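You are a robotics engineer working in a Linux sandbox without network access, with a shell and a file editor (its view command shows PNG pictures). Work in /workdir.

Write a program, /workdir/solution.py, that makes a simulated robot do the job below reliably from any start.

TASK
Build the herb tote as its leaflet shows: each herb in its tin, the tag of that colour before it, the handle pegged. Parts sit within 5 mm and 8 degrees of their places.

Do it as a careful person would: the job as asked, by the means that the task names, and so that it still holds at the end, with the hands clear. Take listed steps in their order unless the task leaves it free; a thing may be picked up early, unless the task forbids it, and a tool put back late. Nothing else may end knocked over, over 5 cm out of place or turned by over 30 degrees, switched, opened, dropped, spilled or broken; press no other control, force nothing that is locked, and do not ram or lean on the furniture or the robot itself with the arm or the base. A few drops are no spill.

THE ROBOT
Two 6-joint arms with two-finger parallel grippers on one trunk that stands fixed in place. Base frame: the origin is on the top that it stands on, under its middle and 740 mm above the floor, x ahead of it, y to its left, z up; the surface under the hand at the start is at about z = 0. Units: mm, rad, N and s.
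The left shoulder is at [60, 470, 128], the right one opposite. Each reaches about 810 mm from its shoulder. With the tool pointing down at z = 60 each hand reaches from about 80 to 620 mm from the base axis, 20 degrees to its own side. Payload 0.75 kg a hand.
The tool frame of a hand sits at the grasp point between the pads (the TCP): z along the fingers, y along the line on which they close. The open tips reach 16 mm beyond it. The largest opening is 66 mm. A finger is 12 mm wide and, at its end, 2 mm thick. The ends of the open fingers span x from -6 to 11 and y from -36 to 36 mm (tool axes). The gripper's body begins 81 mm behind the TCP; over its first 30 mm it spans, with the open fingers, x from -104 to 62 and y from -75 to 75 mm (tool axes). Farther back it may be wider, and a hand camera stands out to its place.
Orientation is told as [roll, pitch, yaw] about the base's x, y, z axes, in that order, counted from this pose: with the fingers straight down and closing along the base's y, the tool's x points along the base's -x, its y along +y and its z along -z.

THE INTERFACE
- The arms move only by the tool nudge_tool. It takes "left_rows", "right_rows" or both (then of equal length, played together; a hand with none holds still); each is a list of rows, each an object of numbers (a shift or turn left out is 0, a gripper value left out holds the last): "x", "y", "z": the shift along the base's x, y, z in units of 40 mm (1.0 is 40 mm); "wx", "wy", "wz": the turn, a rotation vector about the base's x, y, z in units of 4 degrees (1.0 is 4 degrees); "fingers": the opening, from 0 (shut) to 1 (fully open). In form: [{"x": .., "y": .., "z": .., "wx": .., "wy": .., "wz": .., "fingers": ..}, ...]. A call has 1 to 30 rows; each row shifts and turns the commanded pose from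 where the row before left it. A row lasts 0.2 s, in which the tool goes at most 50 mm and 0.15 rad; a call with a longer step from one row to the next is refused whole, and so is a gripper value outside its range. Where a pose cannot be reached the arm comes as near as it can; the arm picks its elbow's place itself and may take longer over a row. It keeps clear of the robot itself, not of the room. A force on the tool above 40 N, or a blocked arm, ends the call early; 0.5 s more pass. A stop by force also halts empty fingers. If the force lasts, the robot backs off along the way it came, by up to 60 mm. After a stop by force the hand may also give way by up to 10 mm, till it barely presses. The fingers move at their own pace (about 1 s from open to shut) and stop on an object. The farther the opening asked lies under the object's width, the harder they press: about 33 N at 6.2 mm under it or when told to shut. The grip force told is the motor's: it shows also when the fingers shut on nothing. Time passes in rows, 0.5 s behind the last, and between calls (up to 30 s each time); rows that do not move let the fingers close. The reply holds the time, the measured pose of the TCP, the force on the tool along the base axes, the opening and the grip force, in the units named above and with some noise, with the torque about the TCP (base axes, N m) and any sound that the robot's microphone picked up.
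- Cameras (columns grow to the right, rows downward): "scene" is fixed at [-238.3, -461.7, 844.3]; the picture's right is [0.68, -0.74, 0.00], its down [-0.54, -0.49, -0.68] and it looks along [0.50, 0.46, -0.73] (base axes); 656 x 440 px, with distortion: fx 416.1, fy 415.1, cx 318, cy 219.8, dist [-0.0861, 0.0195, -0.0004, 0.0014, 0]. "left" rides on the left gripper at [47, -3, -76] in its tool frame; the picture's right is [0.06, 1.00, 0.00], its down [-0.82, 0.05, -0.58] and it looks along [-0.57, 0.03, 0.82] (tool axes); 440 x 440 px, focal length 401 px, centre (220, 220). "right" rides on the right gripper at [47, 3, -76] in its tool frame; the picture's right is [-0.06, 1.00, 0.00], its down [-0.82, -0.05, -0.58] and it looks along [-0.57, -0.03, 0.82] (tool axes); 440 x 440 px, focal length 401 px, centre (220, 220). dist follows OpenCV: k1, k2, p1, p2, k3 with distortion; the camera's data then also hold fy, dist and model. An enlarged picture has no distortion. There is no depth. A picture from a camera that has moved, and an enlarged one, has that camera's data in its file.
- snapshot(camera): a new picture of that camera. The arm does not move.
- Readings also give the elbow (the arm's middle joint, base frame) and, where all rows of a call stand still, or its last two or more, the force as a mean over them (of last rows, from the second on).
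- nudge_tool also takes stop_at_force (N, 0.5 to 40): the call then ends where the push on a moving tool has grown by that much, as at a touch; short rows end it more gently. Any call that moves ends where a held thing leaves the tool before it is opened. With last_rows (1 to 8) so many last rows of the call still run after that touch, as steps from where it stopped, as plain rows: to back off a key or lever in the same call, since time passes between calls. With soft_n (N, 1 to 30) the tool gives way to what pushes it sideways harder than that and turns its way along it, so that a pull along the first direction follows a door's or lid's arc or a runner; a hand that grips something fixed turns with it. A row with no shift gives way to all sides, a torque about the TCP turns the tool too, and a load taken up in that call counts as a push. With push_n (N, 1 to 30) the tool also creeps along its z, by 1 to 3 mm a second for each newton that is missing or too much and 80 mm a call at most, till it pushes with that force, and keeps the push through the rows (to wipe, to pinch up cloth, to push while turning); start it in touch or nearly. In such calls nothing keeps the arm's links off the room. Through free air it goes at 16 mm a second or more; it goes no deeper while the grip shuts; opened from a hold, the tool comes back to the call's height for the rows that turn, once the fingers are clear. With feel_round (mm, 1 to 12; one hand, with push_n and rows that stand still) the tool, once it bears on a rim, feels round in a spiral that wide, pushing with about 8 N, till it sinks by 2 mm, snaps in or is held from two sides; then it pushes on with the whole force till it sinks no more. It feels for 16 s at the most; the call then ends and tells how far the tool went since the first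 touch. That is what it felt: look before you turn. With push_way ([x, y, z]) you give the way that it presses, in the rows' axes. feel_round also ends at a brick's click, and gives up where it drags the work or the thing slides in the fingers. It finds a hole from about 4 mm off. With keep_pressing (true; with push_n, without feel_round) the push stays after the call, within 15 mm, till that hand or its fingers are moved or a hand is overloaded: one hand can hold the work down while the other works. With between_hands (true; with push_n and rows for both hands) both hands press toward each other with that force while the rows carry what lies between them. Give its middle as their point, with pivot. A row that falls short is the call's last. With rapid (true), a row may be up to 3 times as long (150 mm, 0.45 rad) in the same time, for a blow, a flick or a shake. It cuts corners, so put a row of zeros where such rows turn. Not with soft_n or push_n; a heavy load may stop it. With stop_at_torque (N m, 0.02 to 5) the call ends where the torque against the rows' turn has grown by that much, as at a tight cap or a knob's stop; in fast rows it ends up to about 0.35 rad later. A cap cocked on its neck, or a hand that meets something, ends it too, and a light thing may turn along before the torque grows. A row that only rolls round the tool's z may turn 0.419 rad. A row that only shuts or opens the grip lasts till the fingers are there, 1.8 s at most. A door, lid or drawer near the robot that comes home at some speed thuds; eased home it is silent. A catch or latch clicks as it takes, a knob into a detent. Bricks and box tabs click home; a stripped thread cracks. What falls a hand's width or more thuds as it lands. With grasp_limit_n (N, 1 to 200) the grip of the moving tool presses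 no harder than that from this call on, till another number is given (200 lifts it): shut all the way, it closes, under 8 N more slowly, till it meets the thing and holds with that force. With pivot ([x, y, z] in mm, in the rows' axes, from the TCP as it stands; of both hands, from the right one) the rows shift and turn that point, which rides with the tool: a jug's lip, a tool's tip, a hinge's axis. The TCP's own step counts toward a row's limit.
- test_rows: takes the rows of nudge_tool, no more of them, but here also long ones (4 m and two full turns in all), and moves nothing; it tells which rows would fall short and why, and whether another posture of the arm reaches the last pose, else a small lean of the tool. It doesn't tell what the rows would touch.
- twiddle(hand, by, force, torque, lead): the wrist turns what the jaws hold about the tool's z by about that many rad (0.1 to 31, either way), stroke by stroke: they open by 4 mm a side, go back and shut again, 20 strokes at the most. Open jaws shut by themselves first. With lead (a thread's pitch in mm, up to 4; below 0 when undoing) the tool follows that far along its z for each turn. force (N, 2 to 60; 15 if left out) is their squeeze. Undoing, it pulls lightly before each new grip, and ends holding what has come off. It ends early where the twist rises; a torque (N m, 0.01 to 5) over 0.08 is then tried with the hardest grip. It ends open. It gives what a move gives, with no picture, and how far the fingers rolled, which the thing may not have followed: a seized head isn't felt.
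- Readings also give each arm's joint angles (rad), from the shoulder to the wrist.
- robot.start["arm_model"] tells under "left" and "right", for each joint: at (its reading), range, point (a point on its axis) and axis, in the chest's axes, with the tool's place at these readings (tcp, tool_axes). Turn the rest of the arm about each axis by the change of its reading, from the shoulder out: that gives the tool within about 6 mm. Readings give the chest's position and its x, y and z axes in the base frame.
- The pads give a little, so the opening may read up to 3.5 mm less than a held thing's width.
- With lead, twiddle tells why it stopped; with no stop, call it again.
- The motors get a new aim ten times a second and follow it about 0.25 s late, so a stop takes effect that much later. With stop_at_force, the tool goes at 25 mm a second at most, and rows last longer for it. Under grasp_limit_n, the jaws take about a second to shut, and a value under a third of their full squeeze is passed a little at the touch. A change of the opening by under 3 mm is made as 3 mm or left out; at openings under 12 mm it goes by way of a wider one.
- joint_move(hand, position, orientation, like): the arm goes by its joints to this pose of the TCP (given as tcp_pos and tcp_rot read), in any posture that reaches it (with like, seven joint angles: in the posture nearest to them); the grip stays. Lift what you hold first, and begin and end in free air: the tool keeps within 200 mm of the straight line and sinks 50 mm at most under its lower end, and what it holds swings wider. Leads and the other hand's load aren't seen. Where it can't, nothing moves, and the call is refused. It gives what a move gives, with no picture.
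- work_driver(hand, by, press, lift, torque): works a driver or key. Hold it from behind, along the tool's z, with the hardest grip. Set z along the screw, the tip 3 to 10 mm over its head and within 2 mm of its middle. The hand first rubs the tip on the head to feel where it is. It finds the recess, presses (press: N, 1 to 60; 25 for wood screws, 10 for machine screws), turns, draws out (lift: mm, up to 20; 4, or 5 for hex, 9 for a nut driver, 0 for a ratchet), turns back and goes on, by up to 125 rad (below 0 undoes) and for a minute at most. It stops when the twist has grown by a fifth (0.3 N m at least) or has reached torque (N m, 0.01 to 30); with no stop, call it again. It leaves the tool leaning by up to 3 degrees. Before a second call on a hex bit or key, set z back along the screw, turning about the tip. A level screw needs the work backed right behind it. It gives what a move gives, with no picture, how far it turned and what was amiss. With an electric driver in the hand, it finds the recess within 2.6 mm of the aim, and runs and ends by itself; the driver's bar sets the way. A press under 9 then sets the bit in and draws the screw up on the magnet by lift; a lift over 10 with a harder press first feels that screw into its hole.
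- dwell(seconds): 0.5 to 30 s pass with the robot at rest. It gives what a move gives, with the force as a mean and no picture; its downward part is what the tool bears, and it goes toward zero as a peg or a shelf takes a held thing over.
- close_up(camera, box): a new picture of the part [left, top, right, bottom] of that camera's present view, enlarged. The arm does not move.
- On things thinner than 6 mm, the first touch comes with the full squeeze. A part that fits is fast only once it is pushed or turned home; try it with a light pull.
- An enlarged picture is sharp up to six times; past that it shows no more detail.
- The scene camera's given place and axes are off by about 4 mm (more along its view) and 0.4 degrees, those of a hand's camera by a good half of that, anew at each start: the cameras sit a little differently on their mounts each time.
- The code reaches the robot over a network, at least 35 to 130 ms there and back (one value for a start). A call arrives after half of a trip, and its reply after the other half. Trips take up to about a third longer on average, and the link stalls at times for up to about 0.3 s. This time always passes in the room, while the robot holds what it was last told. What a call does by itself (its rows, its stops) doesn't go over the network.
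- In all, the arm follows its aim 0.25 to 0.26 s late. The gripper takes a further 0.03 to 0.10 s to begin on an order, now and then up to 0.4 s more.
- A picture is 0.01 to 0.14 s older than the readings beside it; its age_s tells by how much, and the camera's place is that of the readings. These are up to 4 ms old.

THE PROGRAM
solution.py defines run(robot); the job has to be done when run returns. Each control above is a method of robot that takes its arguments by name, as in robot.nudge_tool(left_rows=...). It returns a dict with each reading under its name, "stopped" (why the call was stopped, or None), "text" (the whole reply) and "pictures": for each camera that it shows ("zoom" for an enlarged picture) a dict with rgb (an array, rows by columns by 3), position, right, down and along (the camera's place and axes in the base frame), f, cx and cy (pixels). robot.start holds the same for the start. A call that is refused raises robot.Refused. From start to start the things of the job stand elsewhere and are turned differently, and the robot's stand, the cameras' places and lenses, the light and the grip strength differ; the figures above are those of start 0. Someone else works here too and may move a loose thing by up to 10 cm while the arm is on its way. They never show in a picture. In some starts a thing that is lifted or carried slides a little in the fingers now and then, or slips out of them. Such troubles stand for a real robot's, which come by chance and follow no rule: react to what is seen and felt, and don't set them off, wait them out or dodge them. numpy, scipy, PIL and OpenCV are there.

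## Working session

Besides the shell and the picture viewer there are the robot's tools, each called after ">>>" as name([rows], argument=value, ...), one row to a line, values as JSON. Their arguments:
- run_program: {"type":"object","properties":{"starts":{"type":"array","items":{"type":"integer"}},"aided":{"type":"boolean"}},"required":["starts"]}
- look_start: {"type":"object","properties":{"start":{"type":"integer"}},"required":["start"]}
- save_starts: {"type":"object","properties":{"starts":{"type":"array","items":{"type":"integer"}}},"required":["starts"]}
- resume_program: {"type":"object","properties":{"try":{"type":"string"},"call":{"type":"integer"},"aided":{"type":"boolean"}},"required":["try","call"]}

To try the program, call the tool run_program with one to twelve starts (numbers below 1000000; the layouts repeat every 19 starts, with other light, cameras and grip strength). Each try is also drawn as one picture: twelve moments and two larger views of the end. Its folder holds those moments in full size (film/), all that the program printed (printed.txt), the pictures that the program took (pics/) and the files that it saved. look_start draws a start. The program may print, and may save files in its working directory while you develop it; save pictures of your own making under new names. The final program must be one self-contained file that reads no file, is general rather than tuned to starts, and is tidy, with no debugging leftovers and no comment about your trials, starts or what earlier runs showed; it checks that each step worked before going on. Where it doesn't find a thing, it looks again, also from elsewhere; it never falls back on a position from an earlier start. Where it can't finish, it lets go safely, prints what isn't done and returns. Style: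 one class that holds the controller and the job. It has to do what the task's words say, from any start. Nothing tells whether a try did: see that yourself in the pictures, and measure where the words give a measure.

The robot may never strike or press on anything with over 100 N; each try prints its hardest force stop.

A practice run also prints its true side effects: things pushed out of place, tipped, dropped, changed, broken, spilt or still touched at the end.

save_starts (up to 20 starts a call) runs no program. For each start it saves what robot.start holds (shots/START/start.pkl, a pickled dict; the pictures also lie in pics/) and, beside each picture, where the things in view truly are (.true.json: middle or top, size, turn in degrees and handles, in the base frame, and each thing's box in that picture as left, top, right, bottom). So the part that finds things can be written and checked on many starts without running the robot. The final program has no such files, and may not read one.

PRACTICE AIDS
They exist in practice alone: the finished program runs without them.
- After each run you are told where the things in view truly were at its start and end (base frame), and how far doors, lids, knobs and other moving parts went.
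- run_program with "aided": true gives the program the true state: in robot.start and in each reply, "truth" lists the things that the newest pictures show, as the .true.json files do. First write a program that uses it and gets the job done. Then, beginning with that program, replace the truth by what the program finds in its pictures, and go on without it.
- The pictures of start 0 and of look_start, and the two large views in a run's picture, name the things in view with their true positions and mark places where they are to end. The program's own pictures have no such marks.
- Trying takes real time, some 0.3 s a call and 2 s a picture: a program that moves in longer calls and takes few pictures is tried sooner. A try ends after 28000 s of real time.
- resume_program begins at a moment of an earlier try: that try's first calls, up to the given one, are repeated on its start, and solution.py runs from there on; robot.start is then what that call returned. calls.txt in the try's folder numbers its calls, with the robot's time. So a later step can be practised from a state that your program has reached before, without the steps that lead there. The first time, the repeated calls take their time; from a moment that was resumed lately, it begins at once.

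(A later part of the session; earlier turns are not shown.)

```bash
cd /workdir; cat > dev/lg.sh <<'EOF'
#!/bin/bash
# lg.sh RUN FROM TO : log lines between call numbers, without noise
awk -v a=$2 -v b=$3 '$1>=a && $1<=b' /workdir/runs/$1/log.txt | grep -v -E "${4:-settle|shares}" | sed -E 's/^ *([0-9]+) +[0-9]+ +/\1 /; s/ +/ /g; s/\[ /[/g; s/ \]/]/g; s/-0\. /0 /g; s/\. / /g; s/ \[floor[^]]*\]\]//' | cut -c1-${W:-170}
EOF
chmod +x dev/lg.sh; grep -n "put handle" runs/020_*/log.txt | cut -c1-80; dev/lg.sh 020_start33 1600 1722
```

```text
runs/020_start24/log.txt:729:1428  123  > put handle left
runs/020_start27/log.txt:872:1754  141  > put handle left
runs/020_start29/log.txt:806:1592  129  > put handle left
runs/020_start31/log.txt:841:1708  135  > put handle left
runs/020_start33/log.txt:757:1519  124  > put handle left
runs/020_start36/log.txt:860:1794  131  > put handle right
1600 peck [2.2 -5.7 -0.3] F [-3.8 5.9 -1.5]
1602 advance short 3.8 err [3.1 3.9 -0.7 0.5 -0.1 0.2] F [-3.5 8 -1.3] w 16.9
1613 peck [0.9 -5.1 -1.6] F [-2.5 4.6 -3.1]
1616 advance short 2.4 err [1.5 2.4 -0.6 0.3 -0.1 0.] F [-4.5 8.6 -1.1] w 16.9
1618 fit#180 sr [handle s0.61 n149 d[0.6 -0.9 0.3 1 0.1 0.2]] [board 1 s0.06 n5 d[0 0 0 0 0 0.]] [board 2 s0.41 n179 d[-0.2 -5.1 0 2.5 -0.2 -0.1]]
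1618 fit#181 sr [handle s0.61 n146 d[1.3 -0.5 -0.1 0.9 0.1 0.1]] [board 1 s0.84 n7 d[3.1 -6 0.4 2.8 0.7 -0.]] [board 2 s0.64 n184 d[3.8 -9.4 0.2 3.5 -0.2 0.7]]
1627 advance short 3.7 err [4.9 3.8 -0.6 0.2 -0.1 0.6] F [3.3 1.6 -2.] w 17.0
1629 fit#182 sr [handle s0.57 n119 d[0.4 0.4 0 1.7 0.1 -0.]] [board 1 s0.00 n0 d[0 0 0 0 0 0.]] [board 2 s0.19 n170 d[0.1 -2.5 0.7 1 0.2 0.]]
1629 fit#183 sr [handle s0.58 n120 d[0.8 1.6 0.9 2 -0.1 0.6]] [board 1 s0.00 n0 d[0 0 0 0 0 0.]] [board 2 s0.35 n168 d[0.5 -9.8 -3.4 3 1.4 0.4]]
1629 fit#184 sr [handle s0.58 n120 d[1.5 1.6 0.6 1.8 0.2 -0.3]] [board 1 s0.00 n0 d[0 0 0 0 0 0.]] [board 2 s0.40 n180 d[3 -17.6 -2.5 3.9 2.3 -0.]]
1630 advance short 5.3 err [5.4 5.4 -0.4 0.7 -0.3 0.4] F [4.1 -1.4 0.3] w 17.0
1632 fit#185 sr [handle s0.56 n124 d[0.2 0.2 -0.2 1 0.1 0.1]] [board 1 s0.00 n0 d[0 0 0 0 0 0.]] [board 2 s0.17 n171 d[-1.2 -0.1 0.4 -0.1 -0.3 0.]]
1632 fit#186 sr [handle s0.58 n122 d[0.8 1.1 -0.2 1.1 0.1 0.1]] [board 1 s0.00 n0 d[0 0 0 0 0 0.]] [board 2 s0.33 n178 d[-2.9 -5.1 1.2 1.2 0.6 -0.1]]
1632 fit#187 sr [handle s0.57 n123 d[-0.2 1.1 0.1 1.2 0.2 0.1]] [board 1 s0.00 n0 d[0 0 0 0 0 0.]] [board 2 s0.43 n187 d[0.5 -12.4 2.1 2.1 1.3 -0.9]]
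1632 < insert False
1632 > insert handle left 0.60
1639 fit#188 srr [handle s0.61 n277 d[-1.4 -0.2 1 0.2 0.1 -0.1]] [board 1 s0.30 n103 d[-0.9 -1.1 -0.1 0.5 -0.3 0.1]] [board 2 s0.44 n283 d[0.2 0.5 -1.1 -0.8 0.2 0.]]
1639 fit#189 srr [handle s0.66 n281 d[-2.1 -4.1 1.1 0.2 0.1 0.1]] [board 1 s0.42 n105 d[1.4 -13.1 -1.9 6.1 -1.2 0.2]] [board 2 s0.51 n285 d[-0.3 -1 -1.4 -2.2 0.5 0.5]]
1639 fit#190 srr [handle s0.64 n281 d[-1.4 -4.7 1.8 0.2 4.2 -0.1]] [board 1 s0.54 n108 d[3.4 -21.3 -4.8 8.9 -0.9 0.2]] [board 2 s0.54 n284 d[0.5 -2.9 -1.4 -3.2 0.2 0.1]]
1639 line_up handle = 6.03
1644 fit#191 srr [handle s0.68 n277 d[-0.6 0.2 -0.7 0.3 0 -0.1]] [board 1 s0.35 n96 d[-2.7 -0.8 -0.1 0.3 -0.5 0.1]] [board 2 s0.58 n287 d[-0.2 -0.9 -0.2 -0.4 0 -0.2]]
1644 fit#192 srr [handle s0.69 n277 d[-2.4 1.3 -1.2 0.2 0.2 0.2]] [board 1 s0.45 n91 d[-2.6 -12 -0.2 5.5 -1.2 0.1]] [board 2 s0.61 n290 d[-0.3 -1.8 -0.7 -1.5 -0.6 -0.2]]
1644 fit#193 srr [handle s0.68 n277 d[-2.5 0.7 -0.9 0.2 0.1 0.3]] [board 1 s0.51 n100 d[-2 -19.9 -3.6 8.3 -0.8 -0.5]] [board 2 s0.63 n290 d[0 -3.3 -0.5 -1.9 -0.8 -0.3]]
1644 line_up handle = 6.38
1651 fit#194 srrr [handle s0.68 n331 d[0.4 2.5 -0.5 1.5 -0.5 -0.]] [board 1 s0.48 n81 d[0.7 -2.8 -0.8 1.3 0.2 0.]] [board 2 s0.60 n364 d[0.4 -1.5 0.1 0.8 -0.1 -0.1]]
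1651 fit#195 srrr [handle s0.69 n329 d[0.5 3.1 -0.7 1.5 -0.9 -0.1]] [board 1 s0.53 n82 d[0.4 -4.7 -1.3 2 1 0.]] [board 2 s0.60 n364 d[0.5 -1.5 0 0.6 -0.2 -0.1]]
1651 fit#196 srrr [handle s0.70 n327 d[0.3 3.6 -0.7 1.5 -1 -0.1]] [board 1 s0.58 n77 d[1 1.1 -6.6 -1.2 0 -1.2]] [board 2 s0.61 n365 d[1 -2.4 -0.1 0 -0.6 -0.3]]
1651 line_up handle = 1.85
1655 peck [0.2 -5.2 -2.6] F [-3.2 3.1 -2.5]
1657 advance short 2.8 err [0.1 2.8 -2.8 0.5 -0.1 0.1] F [-2.9 4.3 -1.1] w 16.9
1668 peck [0.6 -4.3 -1.5] F [-3 4.3 -3.6]
1671 advance short 1.6 err [-0.1 1.6 -0.4 -0.1 0 -0.] F [-1.4 2 -1.5] w 16.9
1673 fit#197 sr [handle s0.63 n136 d[1.1 -1.3 0.1 2.4 -0.2 -0.]] [board 1 s0.54 n56 d[0.3 -1.4 -0.4 0.6 0.3 0.]] [board 2 s0.61 n194 d[0.8 0.1 -0.2 -0.3 0 -0.]]
1673 fit#198 sr [handle s0.62 n138 d[2.4 -1.3 -1.7 2 1.2 -0.2]] [board 1 s0.61 n58 d[0.5 -6.5 -2.5 2.8 0.4 0.1]] [board 2 s0.63 n193 d[1.8 -0.3 -0.1 -0.9 -0.4 -0.1]]
1676 advance short 15.1 err [3.1 15.2 0.8 0.1 -0.4 0.5] F [-4 9.7 2.] w 17.0
1678 fit#199 sr [handle s0.57 n132 d[0.2 -0.6 -0.9 2.6 0.4 0.2]] [board 1 s0.63 n43 d[0.1 -0.3 -0.2 0.1 -0.1 0.]] [board 2 s0.63 n198 d[0.8 -5.7 -0.5 2.5 -0.2 0.1]]
1678 fit#200 sr [handle s0.52 n130 d[0.6 2.1 -1.2 3.1 0.6 0.7]] [board 1 s0.65 n43 d[1.1 -1.3 -0.9 0.5 -0.3 0.1]] [board 2 s0.64 n200 d[1.1 -6.9 -0.5 2.4 -0.3 0.2]]
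1678 fit#201 sr [handle s0.52 n128 d[1 2.9 -0.9 3.3 1.3 0.5]] [board 1 s0.58 n48 d[1.2 -7 -5.3 2.6 -0.8 -1.]] [board 2 s0.63 n199 d[1.5 -7.1 -0.6 2.2 -0.4 0.4]]
1678 < insert False
1678 > insert handle left 0.80
1686 fit#202 srrr [handle s0.66 n375 d[-0.7 -0.2 3.1 0.9 -1.3 0.]] [board 1 s0.53 n75 d[-0.2 3.4 0.1 -1.6 -0.1 -0.]] [board 2 s0.62 n364 d[-0.4 4.4 -0.1 -2.9 0.1 -0.2]]
1686 fit#203 srrr [handle s0.67 n374 d[-0.9 -0.5 3.3 0.9 -2.2 0.1]] [board 1 s0.56 n75 d[-0.4 4.7 0 -2.3 -0.3 -0.]] [board 2 s0.62 n364 d[-0.5 3.9 0 -3.1 0.1 -0.3]]
1686 fit#204 srrr [handle s0.67 n376 d[-0.9 -0.8 3.4 1 -2.5 0.1]] [board 1 s0.61 n73 d[-0.2 4.9 0.6 -2.5 -1 0.7]] [board 2 s0.62 n361 d[-0.5 3.6 0 -3.2 0.1 -0.4]]
1686 line_up handle = 4.19
1690 peck [2.7 -4.3 -1.9] F [-1.3 3.5 -0.6]
1693 advance short 0.9 err [-0.4 0.8 -1 0.1 0.4 0.2] F [-2.5 3.5 -1.3] w 17.0
1695 fit#205 sr [handle s0.66 n160 d[-0.7 0.6 -0.7 3.4 -0.1 0.]] [board 1 s0.00 n0 d[0 0 0 0 0 0.]] [board 2 s0.66 n196 d[-0.4 -0.3 -0.4 -0.1 -0.1 -0.]]
1701 advance short 3.6 err [5.4 3.7 1.9 0 -0.4 0.9] F [-3.6 9.4 2.6] w 17.0
1703 fit#206 sr [handle s0.57 n153 d[-0.4 -0.2 1.3 3.3 0 0.4]] [board 1 s0.00 n0 d[0 0 0 0 0 0.]] [board 2 s0.31 n209 d[0.8 -4.1 -1.3 2.3 0 0.1]]
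1703 fit#207 sr [handle s0.58 n154 d[-0.8 1.8 0.8 3.4 -0.1 0.3]] [board 1 s0.00 n0 d[0 0 0 0 0 0.]] [board 2 s0.32 n216 d[2 -5.8 0.7 3.6 0.6 0.4]]
1703 fit#208 sr [handle s0.59 n155 d[-0.6 2.4 0.9 3.5 -0.3 0.3]] [board 1 s0.00 n0 d[0 0 0 0 0 0.]] [board 2 s0.58 n216 d[-0.1 -13.8 0.5 5.6 1.7 0.3]]
1705 advance short 4.6 err [5.6 4.9 9.6 -0.3 -0.3 1.3] F [-0.7 8.7 21.5] w 17.0
1707 fit#209 sr [handle s0.67 n180 d[-0.3 -1.5 -0.1 0.4 -0.1 -0.2]] [board 1 s0.00 n0 d[0 0 0 0 0 0.]] [board 2 s0.61 n199 d[0.1 -0.3 0 0 0 0.1]]
1707 < insert True
1707 > let_go left
1709 fingers left 34.0 -> 34.0 0.0
1710 > is_home handle
1720 fit#210 slrlll [handle s0.22 n972 d[0.8 0.5 0.3 -0.1 0 0.]] [board 1 s0.19 n406 d[-0.6 1.2 0.7 -0.5 -0.1 -0.1]] [board 2 s0.45 n638 d[0.7 1.8 0.4 -1.6 -0.2 0.3]]
1720 fit#211 slrlll [handle s0.27 n976 d[3.2 2.5 -2.5 1.2 0.2 -2.]] [board 1 s0.21 n416 d[-1.2 1.3 3.4 -0.6 0.5 0.2]] [board 2 s0.51 n652 d[1.5 0.7 0.4 -2.7 -1 0.7]]
1720 fit#212 slrlll [handle s0.26 n980 d[3.1 3.2 -2.6 -0.3 0 -2.4]] [board 1 s0.24 n441 d[2.2 -11.4 0.7 3.7 1.6 -0.1]] [board 2 s0.55 n664 d[2.2 -1.1 0.2 -3.8 -1.5 0.7]]
1720 < is_home False
1720 TROUBLE handle it did not come to rest in its place
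1720 > locate handle
```

```bash
cd /workdir; wc -l src/*; ls runs | tail -12
```

```text
   106 src/00_head.py
   120 src/10_solids.py
   110 src/15_parts.py
    19 src/17_colours.py
    71 src/18_grasps.py
    63 src/19_places.py
   182 src/20_arm.py
   111 src/25_world.py
    69 src/30_camera.py
   139 src/35_survey.py
   147 src/40_fit.py
   207 src/45_find.py
   169 src/50_plan.py
   172 src/55_track.py
   202 src/60_handle.py
   109 src/70_job.py
  1996 total
019_start22
019_start27
019_start31
019_start36
020_start21
020_start22
020_start24
020_start27
020_start29
020_start31
020_start33
020_start36
```

```bash
cd /workdir; cat src/60_handle.py
```

```text
    # ---------------------------------------------------------------- taking and passing

    def approach(self, hand, tool):
        """Travels to a tool pose, with the other hand out of the way."""
        self.rest(OTHER[hand])
        require(any(self.travel(hand, self.solve(hand, tool)) for _ in range(2)), "no free way was found")

    def advance(self, hand, goal, way):
        """Goes one way to a tool pose, in steps so short that a touch stays light. Tells how far it fell short."""
        short, before = (goal - self.tool(hand))[:3, 3] @ way, np.inf
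        while 1 < short < before - 2:
            self.glide(hand, pose(-max(short - 8, 0) * way) @ goal, 6, learn=0)
            short, before = (goal - self.tool(hand))[:3, 3] @ way, short
        return short

    def grasp(self, name, hand, grasp):
        """Shuts a hand on a part, steering by its own camera. Draws back if that fails."""
        def tool_at(back):
            return self.where(name) @ grasp.tool @ pose(-back * Z)

        opening, tips = min(grasp.span + getattr(grasp, "play", PLAYS[0]), FULL_OPENING), 12 * Z[None]
        start = tool_at(STANDOFF + grasp.depth)
        self.set_fingers(hand, min(opening, self.width[hand]))
        self.approach(hand, start)
        self.set_fingers(hand, opening)
        try:
            for back in np.linspace(STANDOFF + grasp.depth, 20, 3 if grasp.depth else 2):
                self.glide(hand, tool_at(back))
                self.settle(hand, tool_at(back), tips, 1.5, 3)
                body, views = self.tracked(name), [self.look(hand)]
                self.fit([body], views)
                require(body.support > 0.35 if body.seen > 20 else self.colour_fits(name, views), "it has moved")
                if body.support > 0.45 and body.seen > 12:
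                    self.note(name, body.pose)
            self.settle(hand, tool_at(20), tips, 0.8, 4, tool_at(0)[:3, 2])
            require(self.advance(hand, tool_at(0), tool_at(0)[:3, 2]) < 4, "the fingers met something")
            self.settle(hand, tool_at(0), tips, 1.0, 3)
            self.set_fingers(hand, 0, GRIP.get(kind_of(name).split()[-1], 200))
            require(abs(self.width[hand] + 1 - grasp.width) < min(5, 0.5 * grasp.width + 0.5), "the fingers missed it")
        except RuntimeError:
            self.set_fingers(hand, opening)
            self.glide(hand, start)
            raise
        return Record(name=name, grip=inverse(self.tool(hand)) @ self.where(name), grasp=grasp, width=self.width[hand])

    def let_go(self, hand):
        """Opens a hand, as wide as there is room, and draws it back."""
        hold = self.held[hand]
        self.relax(hand)
        self.parts[hold.name].pose = self.where(hold.name)
        openings = hold.grasp.span + RELEASE + np.array([10, 5, 0])
        room = hand_gaps(self.obstacles(hand), np.array([self.tool(hand)] * 3), openings)
        del self.held[hand]
        self.set_fingers(hand, openings[np.argmax(np.minimum(room, 5))])
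        self.glide(hand, self.tool(hand) @ pose(-(RETREAT + hold.grasp.depth) * Z))

    def check_hold(self, hand):
        hold = self.held[hand]
        if self.width[hand] < max(hold.width - 6, 0.4 * hold.width):
            self.parts[hold.name].pose = pose((20 - self.middle(hold.name)[2]) * Z) @ self.where(hold.name)
            del self.held[hand]
            self.set_fingers(hand, hold.grasp.width)
            require(False, "it slipped out of the fingers")

    def pick(self, name, hand, grasp):
        self.held[hand] = self.grasp(name, hand, grasp)
        self.glide(hand, pose(LIFT * Z) @ self.tool(hand))
        self.check_hold(hand)

    def hand_over(self, name, taker, grasp, frame):
        giver = OTHER[taker]
        self.approach(giver, frame @ inverse(self.held[giver].grip))
        self.check_hold(giver)
        require(self.measure([name], self.observe([name], self.middle(name)[None], 0.4)), "it was lost from sight")
        self.held[taker] = self.grasp(name, taker, grasp)
        self.let_go(giver)
        self.check_hold(taker)

    def carry(self, name, goal):
        """Picks a part up, unless it is held, and passes it on till a hand can take it to its goal. Gives that hand."""
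        chain = self.plan(name, goal)
        require(chain, "no way to hold it was found")
        hand, grasp = chain.steps[0]
        if hand not in self.held:
            self.pick(name, hand, grasp)
        for number, (hand, grasp) in enumerate(chain.steps[1:]):
            self.hand_over(name, hand, grasp, chain.meetings[number])
        return hand

    # ---------------------------------------------------------------- placing

    def best_placing(self, name, hand, goal):
        """The numbers of the way and the seat that suit a part as it sits in the fingers."""
        cost, (way, seat) = self.placings(hand, name, self.present_grasp(hand), goal)
        require(np.isfinite(cost[0]), "it sat badly in the fingers")
        return way[0], seat[0]

    def set_aside(self, name):
        goal = self.parking(name)
        hand = self.carry(name, goal)
        way, seat = self.best_placing(name, hand, goal)
        tools = goal.ways[way].moves @ goal.seats[seat] @ inverse(self.held[hand].grip)
        self.approach(hand, tools[0])
        self.check_hold(hand)
        self.advance(hand, tools[-1], -Z)
        self.let_go(hand)

    def put(self, name, hand):
        """Carries a part to its place in the tote, fits it in and lets go. Backs out if it will not go in."""
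        place, hold = PLACES[name], self.held[hand]
        for _ in range(3):
            way, turn = self.best_placing(name, hand, self.goal(name))
            way, hold.grip = place.ways[way], hold.grip @ inverse(place.turns[turn])
            self.approach(hand, self.seat(name) @ way.moves[0] @ inverse(hold.grip))
            if self.line_up(name, hand, way.stages[0].spots, 1.0) < 8:
                break
        for number, stage in enumerate(way.stages):
            try:
                require(any(self.insert(name, hand, stage, spread) for spread in (0.4, 0.6, 0.8, 1, 1.3, 1)),
                        "it would not go in")
            except RuntimeError:
                for move in way.moves[4 * number + 1::-1]:
                    self.glide(hand, self.seat(name) @ move @ inverse(hold.grip), 10, learn=0)
                raise
        self.let_go(hand)
        self.parts[name].pose = self.seat(name)

    def line_up(self, name, hand, spots, error, loose=0 * Z):
        """Measures a held part against its base, to so small an error. Tells how much they were off."""
        def offset():
            return inverse(self.seat(name)) @ self.where(name)

        self.check_hold(hand)
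        before, names = offset(), [name, *PLACES[name].base]
        views = self.observe(names, apply(self.where(name), spots), error, loose)
        require(self.measure(names + ["floor"], views), "it was lost from sight")
        return np.linalg.norm(step_between(before, offset()) * np.repeat([1, 60], 3))

    def insert(self, name, hand, stage, spread):
        """One try at a stage of a part's way: measures, pecks at each opening and pushes. Tells whether it went in."""
        place, hold = PLACES[name], self.held[hand]
        back, size = (self.seat(name) @ stage.start)[:3, :3] @ stage.back, np.abs(stage.spots).max() + 30

        def tool_at(distance, aside=0 * Z, turn=0.0):
            stray = pose(distance * stage.back, about(stage.back, turn))
            return pose(aside) @ self.seat(name) @ stage.start @ stray @ inverse(hold.grip)

        def shifts():
            """Where the part's spots are, from where they belong."""
            return apply(self.where(name), stage.spots) - apply(self.seat(name) @ stage.start, stage.spots)

        def heights():
            """How far the part's spots have yet to go, as the cameras see it."""
            self.check_hold(hand)
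            self.measure([name, *place.base, "floor"], self.glance(self.surroundings(name, apply(self.where(name), stage.spots))))
            return shifts() @ back

        for _ in range(3):
            self.glide(hand, tool_at(stage.hover))
            self.settle(hand, tool_at(stage.hover), apply(hold.grip, stage.spots), 2, 4, back)
            if self.line_up(name, hand, stage.spots, 0.15 + 0.25 * place.play, back) < 6:
                break
        aside = 0 * Z
        for mouth in stage.mouths:
            for peck in range(5):
                stray = spread * min(peck, 2) / 2 * self.random.normal(size=4)
                self.peck(hand, tool_at(mouth, aside + np.cross(back, stray[:3]), stray[3] / size),
                          apply(hold.grip, stage.spots), back, 0.5 * place.play)
                found = np.cross(np.cross(back, shifts().mean(0)), back)
                if (shifts() @ back).mean() < mouth - 3.2 and self.advance(hand, tool_at(mouth - 5 - stage.give, found), -back) < 2.5:
                    ahead = heights()
                    if ahead.max() < mouth - 2 and np.ptp(ahead) < 6:
                        aside = np.cross(np.cross(back, shifts().mean(0)), back) / 2
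                        break
                    if len(ahead) > 2:
                        caught = np.linalg.lstsq(stage.spots, ahead - ahead.mean())[0]
                        aside = aside - 0.9 * self.seat(name)[:3, :3] @ unit(caught)
            else:
                return False
        for _ in range(3):
            short, ahead = self.advance(hand, tool_at(stage.end - 1, aside), -back), heights()
            if ahead.max() < stage.end + 2.5 or short > 4:
                break
        return ahead.max() < stage.end + 4

    def peck(self, hand, tool, spots, back, within):
        """Takes spots of a held part from just before to a little beyond where they are at a tool pose.

        Joints stick and slip, so where one of them alone moves the spots nearly that way, the others hold still.
        """
        q, spot = self.solve(hand, tool), apply(tool, spots.mean(0))
        jacobian = self.jacobian(hand, q, spot)
        rates = back @ jacobian[:3]
        shares = np.abs(rates) / np.linalg.norm(jacobian.T * np.repeat([1, 80], 3), axis=1)
        alone = np.eye(6)[shares.argmax()] / rates[shares.argmax()]
        step = alone if shares.max() > 0.9 else np.linalg.solve(jacobian, np.r_[back, 0 * Z])
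        gate = self.tool(hand, q + 4.5 * step)
        self.glide(hand, gate, 8)
        self.settle(hand, gate, spots, within, 9, unit(jacobian[:3] @ step))
        ahead = (apply(self.tool(hand), spots.mean(0)) - spot) @ back
        self.follow(hand, [self.joints(hand) - (ahead + 6.5) * step], 4, learn=0)
```

```bash
cd /workdir; cat src/00_head.py src/10_solids.py src/15_parts.py src/17_colours.py
```

```text
"""Builds the herb tote with two arms, from camera pictures and joint readings.

Lengths are in mm and angles in rad. Poses are 4 x 4 matrices in the base frame.
"""
import functools
import itertools
from types import SimpleNamespace as Record

import cv2
import numpy as np
from scipy.spatial import ConvexHull
from scipy.spatial.transform import Rotation

HANDS = ("left", "right")
OTHER = {"left": "right", "right": "left"}
SIDE = {"left": 1.0, "right": -1.0}
X, Y, Z = np.eye(3)

SHOULDER = {hand: np.array([60.0, 470.0 * SIDE[hand], 128.0]) for hand in HANDS}
UPPER_ARM, FOREARM, HAND_LENGTH = np.array([59.55, 0.0, 300.0]), 300.0, 199.8
JOINT_LOW = np.array([-2.6, -1.6, 0.42, -2.98, 0.16, -2.98])
JOINT_HIGH = np.array([2.6, 1.18, 2.85, 2.98, 2.15, 2.98])
FULL_OPENING, TIP = 66.0, 17.0
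SWING = np.array([400, 400, 320, 110, 200, 50])  # about how many mm a radian of each joint moves the hand

# A soft joint rests SAG * load behind its aim, give or take PLAY + PLAY_GAIN * |load|.
SAG = np.array([0.0, -2.6, -2.4, -11.0, -7.0, 0.0]) * 1e-3
PLAY = np.array([2.3, 3.8, 4.5, 2.8, 3.0, 2.8]) * 1e-3
PLAY_GAIN = np.array([0.0, 1.4, 0.4, 0.0, 0.0, 0.0]) * 1e-3

REST = {hand: np.array([0.3 * SIDE[hand], -0.5, 1.6, 0.0, 1.7, 0.0]) for hand in HANDS}
# Where the left camera goes to survey its half of the table (x, y, z), and the spot that it faces (x, y).
SURVEY = np.array([(200, 560, 430, 480, 380), (230, 420, 430, 330, 650), (180, 330, 430, 430, 80),
                   (380, 100, 420, 380, 420), (330, 60, 430, 400, 20), (130, 60, 420, 140, 0),
                   (130, 220, 430, 130, 200), (300, 260, 450, 300, 260), (470, 300, 440, 600, 280),
                   (480, 470, 430, 620, 500), (420, 420, 450, 180, 340), (330, 480, 450, 330, 480),
                   (400, 660, 430, 470, 680), (170, 640, 430, 180, 640), (290, 230, 400, 70, 300)], float)
AIM_DOUBT = 0.002  # how far a camera's aim may still be off after calibration
LEAFLET_ZONE, LEAFLET_FACING = np.array([590.0, 70.0, 130.0]), np.array([-0.866, 0.0, 0.5])


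def require(condition, trouble):
    if not condition:
        raise RuntimeError(trouble)


def unit(v):
    return v / np.maximum(np.linalg.norm(v, axis=-1, keepdims=True), 1e-12)


def joined(records):
    return Record(**{key: np.concatenate([vars(record)[key] for record in records]) for key in vars(records[0])})


def chosen_rows(record, rows):
    return Record(**{key: value[rows] for key, value in vars(record).items()})


def skew(v):
    x, y, z = np.moveaxis(np.asarray(v, float), -1, 0)
    zero = np.zeros_like(x)
    return np.stack([zero, -z, y, z, zero, -x, -y, x, zero], -1).reshape(x.shape + (3, 3))


def spin(vector):
    """The rotation matrices of rotation vectors."""
    angle = np.maximum(np.linalg.norm(vector, axis=-1), 1e-12)[..., None, None]
    cross = skew(vector) / angle
    return np.eye(3) + np.sin(angle) * cross + (1 - np.cos(angle)) * cross @ cross


def about(axis, angle):
    return spin(np.multiply.outer(angle, axis))


def spin_of(rotation):
    return Rotation.from_matrix(rotation).as_rotvec()


def pose(position=(0, 0, 0), rotation=np.eye(3)):
    position = np.asarray(position, float)
    result = np.zeros(np.broadcast_shapes(position.shape[:-1], rotation.shape[:-2]) + (4, 4))
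    result[..., :3, :3], result[..., :3, 3], result[..., 3, 3] = rotation, position, 1
    return result


def inverse(frame):
    back = np.swapaxes(frame[..., :3, :3], -1, -2)
    return pose(-(back @ frame[..., :3, 3:])[..., 0], back)


def apply(frame, points):
    return points @ np.swapaxes(frame[..., :3, :3], -1, -2) + (
        frame[:3, 3] if frame.ndim == 2 else frame[..., None, :3, 3])


def moved(frame, step):
    """A pose shifted by step[:3] and turned about its own origin by step[3:], in base axes."""
    return pose(frame[..., :3, 3] + step[..., :3], spin(step[..., 3:]) @ frame[..., :3, :3])


def step_between(start, end):
    turn = spin_of(end[..., :3, :3] @ np.swapaxes(start[..., :3, :3], -1, -2))
    return np.concatenate([end[..., :3, 3] - start[..., :3, 3], turn], -1)


# -------------------------------------------------------------------- solids

def box(x, y, z):
    return np.array(list(itertools.product(x, y, z)), float)


def ring(radius, z, sides=12):
    angle = np.arange(sides) * 2 * np.pi / sides
    return np.stack([radius * np.cos(angle), radius * np.sin(angle), np.full(sides, float(z))], 1)


def drum(radius, low, high, top=None):
    return np.vstack([ring(radius, low), ring(radius if top is None else top, high)])


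def convex(points):
    """A convex solid: its corners, its planes (padded to one count) and the ends of its edges."""
    hull = ConvexHull(points)
    _, first, face = np.unique(hull.equations.round(2) + 0.0, axis=0, return_index=True, return_inverse=True)
    ridges = [np.delete(hull.simplices[a], k) for a, beside in enumerate(hull.neighbors)
              for k, b in enumerate(beside) if a < b and face[a] != face[b]]
    return Record(corners=points[hull.vertices], planes=np.resize(hull.equations[first], (max(14, len(first)), 4)),
                  ridges=points[np.array(ridges)])


def dots_on(solids, spacing):
    """Points along the edges of solids."""
    dots = [np.linspace(a, b, int(np.linalg.norm(b - a) / spacing) + 2)
            for solid in solids for a, b in solid.ridges]
    return np.unique(np.vstack(dots).round(2), axis=0)


def balls_in(corners, cell):
    """Balls (x, y, z, radius) that fill a box."""
    low, size = corners.min(0), np.ptp(corners, axis=0)
    count = np.ceil(size / cell).astype(int)
    centres = low + (box(*map(range, count)) + 0.5) * size / count
    return np.c_[centres, np.full(len(centres), 0.43 * np.linalg.norm(size / count))]


def gather(placed):
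    """Arrays for quick tests, from (owner, pose, solid) entries."""
    planes, low, high = [], [], []
    for _, frame, solid in placed:
        normals, corners = solid.planes[:, :3] @ frame[:3, :3].T, apply(frame, solid.corners)
        planes.append(np.c_[normals, solid.planes[:, 3] - normals @ frame[:3, 3]])
        low.append(corners.min(0))
        high.append(corners.max(0))
    return Record(owners=[entry[0] for entry in placed], planes=np.array(planes, np.float32).reshape(-1, 14, 4),
                  low=np.reshape(low, (-1, 3)), high=np.reshape(high, (-1, 3)))


def gaps(world, points, radii, enough=25.0):
    """For each set of balls, its least distance from the solids of a world, up to `enough`."""
    result = np.full(points.shape[:-1], enough, np.float32)
    flat, least = np.ascontiguousarray(points.reshape(-1, 3).T, np.float32), result.reshape(-1)
    radii = np.broadcast_to(radii, result.shape).reshape(-1).astype(np.float32)
    low, high = flat - (radii + enough), flat + (radii + enough)
    for k in np.flatnonzero(((world.low < high.max(1)) & (world.high > low.min(1))).all(1)):
        near = np.flatnonzero(low[2] < world.high[k, 2])
        for axis in (1, 0):
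            near = near[(low[axis, near] < world.high[k, axis]) & (high[axis, near] > world.low[k, axis])]
        if len(near):
            sides = np.maximum(world.planes[k, :, :3] @ flat[:, near] + world.planes[k, :, 3:], -99)
            outside = np.maximum(world.low[k, :, None] - flat[:, near], flat[:, near] - world.high[k, :, None])
            bounds = np.linalg.norm(np.maximum(outside, 0), axis=0)
            distance = np.maximum(sides.max(0), np.where(bounds > 0, bounds, -99))
            least[near] = np.minimum(least[near], distance - radii[near])
    return result.min(-1)


def hidden(world, eye, points, slack=0.0):
    """Which points the solids, shrunk by `slack`, hide from the eye."""
    result = np.zeros(len(points), bool)
    rays = (eye - points).astype(np.float32)
    middle, radius = (world.low + world.high) / 2, np.linalg.norm(world.high - world.low, axis=1) / 2
    along = np.clip((middle - eye) @ unit(-rays).T, 0, np.linalg.norm(rays, axis=1))
    miss = ((middle - eye) ** 2).sum(1)[:, None] - 2 * along * ((middle - eye) @ unit(-rays).T) + along ** 2
    for k, close in enumerate(miss < radius[:, None] ** 2):
        near = np.flatnonzero(close & ~result)
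        if len(near):
            normals = world.planes[k, :, :3]
            depth, rate = normals @ points[near].T + world.planes[k, :, 3:] + slack, normals @ rays[near].T
            cross = -depth / np.where(np.abs(rate) < 1e-6, 1e-6, rate)
            enter = np.where(rate <= -1e-6, cross, 0).max(0)
            leave = np.where(rate > -1e-6, cross, 1).min(0)
            result[near] = np.maximum(enter, 0) < np.minimum(leave, 1)
    return result


# -------------------------------------------------------------------- the robot's shape

def finger_piece(*sections):
    """A stretch of the finger on the +y side of the shut gripper, from (z, x range, y range) cuts."""
    return convex(np.vstack([box(x, y, (z,)) for z, x, y in sections]))


FINGER_CUTS = ((TIP, (-1, 8), (0, 1.8)), (0, (-9, 13), (1.5, 9.5)), (-30, (-22, 20), (4, 24.5)),
               (-45, (-27, 28), (5.5, 28)), (-68, (-21, 21), (7.5, 28)))
FINGER = [finger_piece(a, b) for a, b in zip(FINGER_CUTS, FINGER_CUTS[1:])]
FINGER_DOTS = dots_on(FINGER, 7.0)
# Boxes of the arm: index of the link frame, corners, size of the balls that stand for the box.
ARM_BOXES = ((1, box((-22, 22), (-50, 50), (-25, 75)), 60), (1, box((-17, 17), (-22, 22), (75, 270)), 50),
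             (1, box((-22, 85), (-50, 50), (265, 328)), 60), (2, box((-24, 24), (-52, 52), (-25, 80)), 55),
             (2, box((-20, 20), (-24, 24), (80, 215)), 48), (3, box((-26, 26), (-36, 36), (-90, 22)), 40),
             (4, box((-30, 30), (-33, 33), (0, 75)), 40), (5, box((-40, 16), (-22, 22), (-132, -96)), 30),
             (5, box((-22, 22), (-75, 75), (-96, -68)), 22), (5, box((22, 63), (-12, 12), (-98, -72)), 21),
             (5, box((-112, -62), (-22, 22), (-135, -90)), 26), (5, box((-62, -40), (-16, 16), (-132, -112)), 32))
ARM_SOLIDS = [(link, convex(corners)) for link, corners, _ in ARM_BOXES]
ARM_BALLS = [(link, balls_in(corners, cell)) for link, corners, cell in ARM_BOXES]
HAND_BALLS = np.vstack([balls for link, balls in ARM_BALLS if link == 5])
FOOT = [convex(drum(106, 0, 22)), convex(drum(68, 22, 82)), convex(drum(60, 82, 150)),
        convex(box((-205, -60), (-48, 48), (0, 72)))]
TRUNK = [convex(drum(47, 0, 50)), convex(drum(40, 50, 115)),
         convex(np.vstack([ring(27, 90), ring(28, 580) - 160 * X])), convex(box((-190, -60), (-60, 60), (580, 760)))]
TABLE = convex(box((-400, 900), (-1200, 1200), (-200, 0)))
UNSEEN = [convex(box((x, 900), (-1200, 1200), (0, z))) for x, z in ((-100, 175), (370, 285), (690, 1200))]
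OUTSKIRTS = [convex(box((200, 900), y, (0, 290))) for y in ((-1200, -640), (780, 1200))]
CLUTTER_HEIGHT = 75.0


# -------------------------------------------------------------------- the parts

def depth_in(solids, points):
    """How deep points lie in a set of solids; negative outside."""
    return -np.min([(points @ solid.planes[:, :3].T + solid.planes[:, 3]).max(-1) for solid in solids], axis=0)


def creases(solids, spacing):
    """Points and directions along those edges that remain when solids are joined."""
    rows, turn = [], (np.arange(24) + 0.5) * np.pi / 12
    for a, b in np.concatenate([solid.ridges for solid in solids]):
        along, count = unit(b - a), max(1, round(np.linalg.norm(b - a) / spacing))
        across = unit(np.cross(along, np.eye(3)[np.abs(along).argmin()]))
        points = a + np.outer((np.arange(count) + 0.5) / count, b - a)
        inside = (depth_in(solids, points[:, None] + 0.5 * about(along, turn) @ across) > 0).mean(1)
        rows += [np.r_[point, along] for point in points[(np.abs(inside - 0.5) > 0.1) & (inside < 0.95)]]
    rows = np.array(rows)
    return rows[np.unique(rows[:, :3].round(), axis=0, return_index=True)[1]]


def circle(radius, z, x=0.0, count=24):
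    points = ring(radius, 0, count)
    return np.hstack([points + (x, 0, z), np.cross(Z, points) / radius])


def shape(colours, rests, pieces, circles=(), outline=(), spacing=6.0, block=False):
    """A part's model: convex solids, sharp edges, and the (z, radius) outline of a round one.

    Each of its rests is a rotation vector, a height above the table, and the level at which it shows best.
    """
    solids, corners = [convex(piece) for piece in pieces], np.vstack(pieces)
    middle, size = (corners.min(0) + corners.max(0)) / 2, np.ptp(corners, axis=0)
    edged = [convex(corners)] if block else solids
    core = middle + size * np.random.default_rng(0).uniform(-0.5, 0.5, (1500, 3))
    return Record(colours=colours.split(), rests=rests, solids=solids, corners=corners, middle=middle, size=size,
                  dots=dots_on(edged, 9.0), core=core[depth_in(solids, core) > 0][:150],
                  outline=np.reshape(outline, (-1, 2)), bulk=gather([(None, np.eye(4), solid) for solid in solids]),
                  edges=np.vstack(([] if len(outline) else [creases(edged, spacing)]) + list(circles)))


def both(piece, axis):
    return [piece, piece * (1 - 2 * axis)]


def slab(half, *corners):
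    """A prism, 2 * half thick along x, from its (y, z) corners."""
    return np.array([(x, y, z) for x in (-half, half) for y, z in corners], float)


def web(x):
    """The holder's wood between two holes."""
    wedge = np.vstack([box((x - half, x + half), (y,), (0, 16)) for half, y in ((3.75, 9), (22, 28))])
    return [np.clip(piece, -131.5, 131.5) for piece in both(wedge, Y) + [box((x - 3.75, x + 3.75), (-9, 9), (0, 16))]]


def plug(colours, top, radius):
    """A herb: its root ball, and its leaves as an upright ellipsoid."""
    cuts = [(76 + (top - 76) * height, radius * width) for height, width in ((0, 0.8), (0.4, 1), (0.6, 1), (0.85, 0.75), (1, 0.3))]
    leaves = [drum(lower, low, high, upper) for (low, lower), (high, upper) in zip(cuts, cuts[1:])]
    return shape("soil " + colours, [(UPRIGHT, 0, 70)] + lying(Y, 22), [drum(19, 0, 76, 22)] + leaves,
                 [circle(19, 0)], np.linspace((5, 19.2), (70, 21.8), 14))


def lying(axis, level):
    return [(side * np.pi / 2 * axis, 0, level) for side in (1, -1)]


def kind_of(name):
    return name.rstrip(" 12")


UPRIGHT, TAG_THICKNESS = 0 * Z, 3.0
SLOT_X, SLAT_Y, TIN_X, PEG_X = 151.5, 43.0, (-96.0, -32.0, 32.0, 96.0), 167.5
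DECK, NOTCH_Z, HOLE_Z = 14.0, 53.5, 193.25
COLOURS, HERBS = ("blue", "pink", "yellow", "white"), ("basil", "sage", "chives", "parsley")
SHAPES = {
    "floor": shape("pine", [(UPRIGHT, 0, 30)],
                   [box((-158, 158), (-42, 42), (0, DECK))] + both(box((-170, 170), (42, 50), (0, 36)), Y)
                   + both(box((158, 170), (-42, 42), (0, 36)), X) + both(box((133, 145), (-42, 42), (DECK, 36)), X)),
    "holder": shape("brown", [(UPRIGHT, 0, 14)], both(box((-131.5, 131.5), (28, 41), (0, 16)), Y)
                    + [piece for x in range(-128, 129, 64) for piece in web(x)],
                    [circle(28.25, 16, x) for x in TIN_X], block=True),
    "board": shape("green", [(UPRIGHT, 5, 60)] + lying(Y, 10),
                   [box((-6, 6), (-41, 41), (0, 24)), box((-6, 6), (-56, 56), (24, NOTCH_Z)),
                             box((-6, 6), (-38.5, 38.5), (NOTCH_Z, 74)),
                             slab(6, (-34, 74), (34, 74), (21.2, 185), (-21.2, 185)),
                             slab(6, (-21, 201.5), (21, 201.5), (21, 212), (13, 220), (-13, 220), (-21, 212))]
                   + both(box((-6, 6), (47.5, 56), (NOTCH_Z, 74)), Y) + both(box((-6, 6), (10, 21), (185, 201.5)), Y)),
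    "slat": shape("pine", [(UPRIGHT, 5, 34)] + lying(X, 7),
                  [box((-172, 172), (-4, 4), (12, 34)), box((-145, 145), (-4, 4), (0, 12))]
                  + both(box((159, 172), (-4, 4), (0, 12)), X)),
    "handle": shape("brown", [(UPRIGHT, 19, 31), (UPRIGHT, 0, 12), (np.pi / 2 * X, 0, 16)],
                    [box((-184, 184), (-9, 9), (-7, 7))],
                    [circle(4.4, z, x, 10) for x in (-PEG_X, PEG_X) for z in (-7, 7)]),
    "peg": shape("red", [(UPRIGHT, 0, 30), (np.pi * X, 0, 14)] + lying(1.1 * Y, 7),
                 [drum(3.4, 0, 18), drum(7, 18, 40)], [circle(4.9, 40, count=12), circle(6.9, 18.5, count=12)],
                 [(z, 3.4) for z in range(4, 17, 2)] + [(z, 7) for z in range(20, 37, 2)]),
    "stand": shape("brown pine", [(UPRIGHT, 0, 24)], [box((-100, 100), (-52, 52), (0, 26))]),
    "rail": shape("brown", [(UPRIGHT, 0, 6)], [box((-125, 125), (-20, 20), (0, 7)), box((-125, 125), (-4, 4), (7, 33))]),
    "rack": shape("brown", [(UPRIGHT, 0, 6)], [box((-100, 100), (-56, 56), (0, 5))] + both(box((85, 100), (-56, 56), (5, 19)), X)),
    "basil": plug("basil", 126, 23.5), "sage": plug("sage", 132, 23),
    "chives": plug("chives blossom", 148, 21.5), "parsley": plug("parsley", 124, 24.5)}
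for colour in COLOURS:
    shades = "yellow lemon" if colour == "yellow" else colour
    SHAPES[colour + " tin"] = shape(shades, [(UPRIGHT, 0, 14), (np.pi / 2 * Y, 0, 30)], [drum(26.5, 0, 80)], [circle(26, 0), circle(26.3, 77.3), circle(25.3, 80)],
                                    [(z, 26) for z in range(6, 76, 5)])
    SHAPES[colour + " tag"] = shape(shades, [(-2.3 * X, 0, 18)],
                                    [box((-22, 22), (-TAG_THICKNESS, 0), (-19, 19)), box((-12, 12), (0, 13), (1.8, 4.8)),
                                     box((-12, 12), (10.5, 13), (-11, 1.8))], spacing=3.0)


# -------------------------------------------------------------------- the colours

# Logarithms of brightness against the table, of red over green and of blue over green; then their spreads:
# of the brightness, of the colour's strength, of its hue.
PALETTE = {"table": (-0.05, 0.055, -0.06, 0.23, 0.045, 0.028), "black": (-1.0, -0.02, 0.03, 0.5, 0.07, 0.07),
           "white": (0.65, 0.015, -0.03, 0.25, 0.04, 0.03), "pine": (0.25, 0.21, -0.32, 0.4, 0.08, 0.028),
           "brown": (-0.05, 0.31, -0.34, 0.4, 0.09, 0.028), "green": (0.25, -0.16, -0.2, 0.4, 0.06, 0.04),
           "red": (-0.2, 0.98, -0.08, 0.35, 0.22, 0.07), "blue": (0.2, -0.31, 0.3, 0.45, 0.11, 0.06),
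           "pink": (0.3, 0.43, 0.19, 0.45, 0.13, 0.05), "yellow": (0.2, 0.13, -0.92, 0.45, 0.22, 0.06),
           "soil": (-1.0, 0.16, -0.15, 0.28, 0.07, 0.05), "basil": (-0.65, -0.57, -1.2, 0.4, 0.22, 0.08),
           "sage": (-0.85, 0.18, 0.37, 0.4, 0.11, 0.06), "chives": (-0.55, -0.42, -0.62, 0.4, 0.17, 0.06),
           "blossom": (0.15, 0.3, 0.28, 0.4, 0.1, 0.04), "parsley": (-1.25, -0.62, -0.74, 0.35, 0.22, 0.1),
           "lemon": (0.75, -0.01, -0.5, 0.22, 0.14, 0.04)}
PAPER = 230.0
CELL, LIGHT_CELL = 2.5, 20.0
TABLE_LOW, TABLE_HIGH = np.array([-40.0, -620.0]), np.array([720.0, 760.0])
PARKING = ((40, -470), (540, 470))  # the table is sure to reach from one arm's foot to the other's
```

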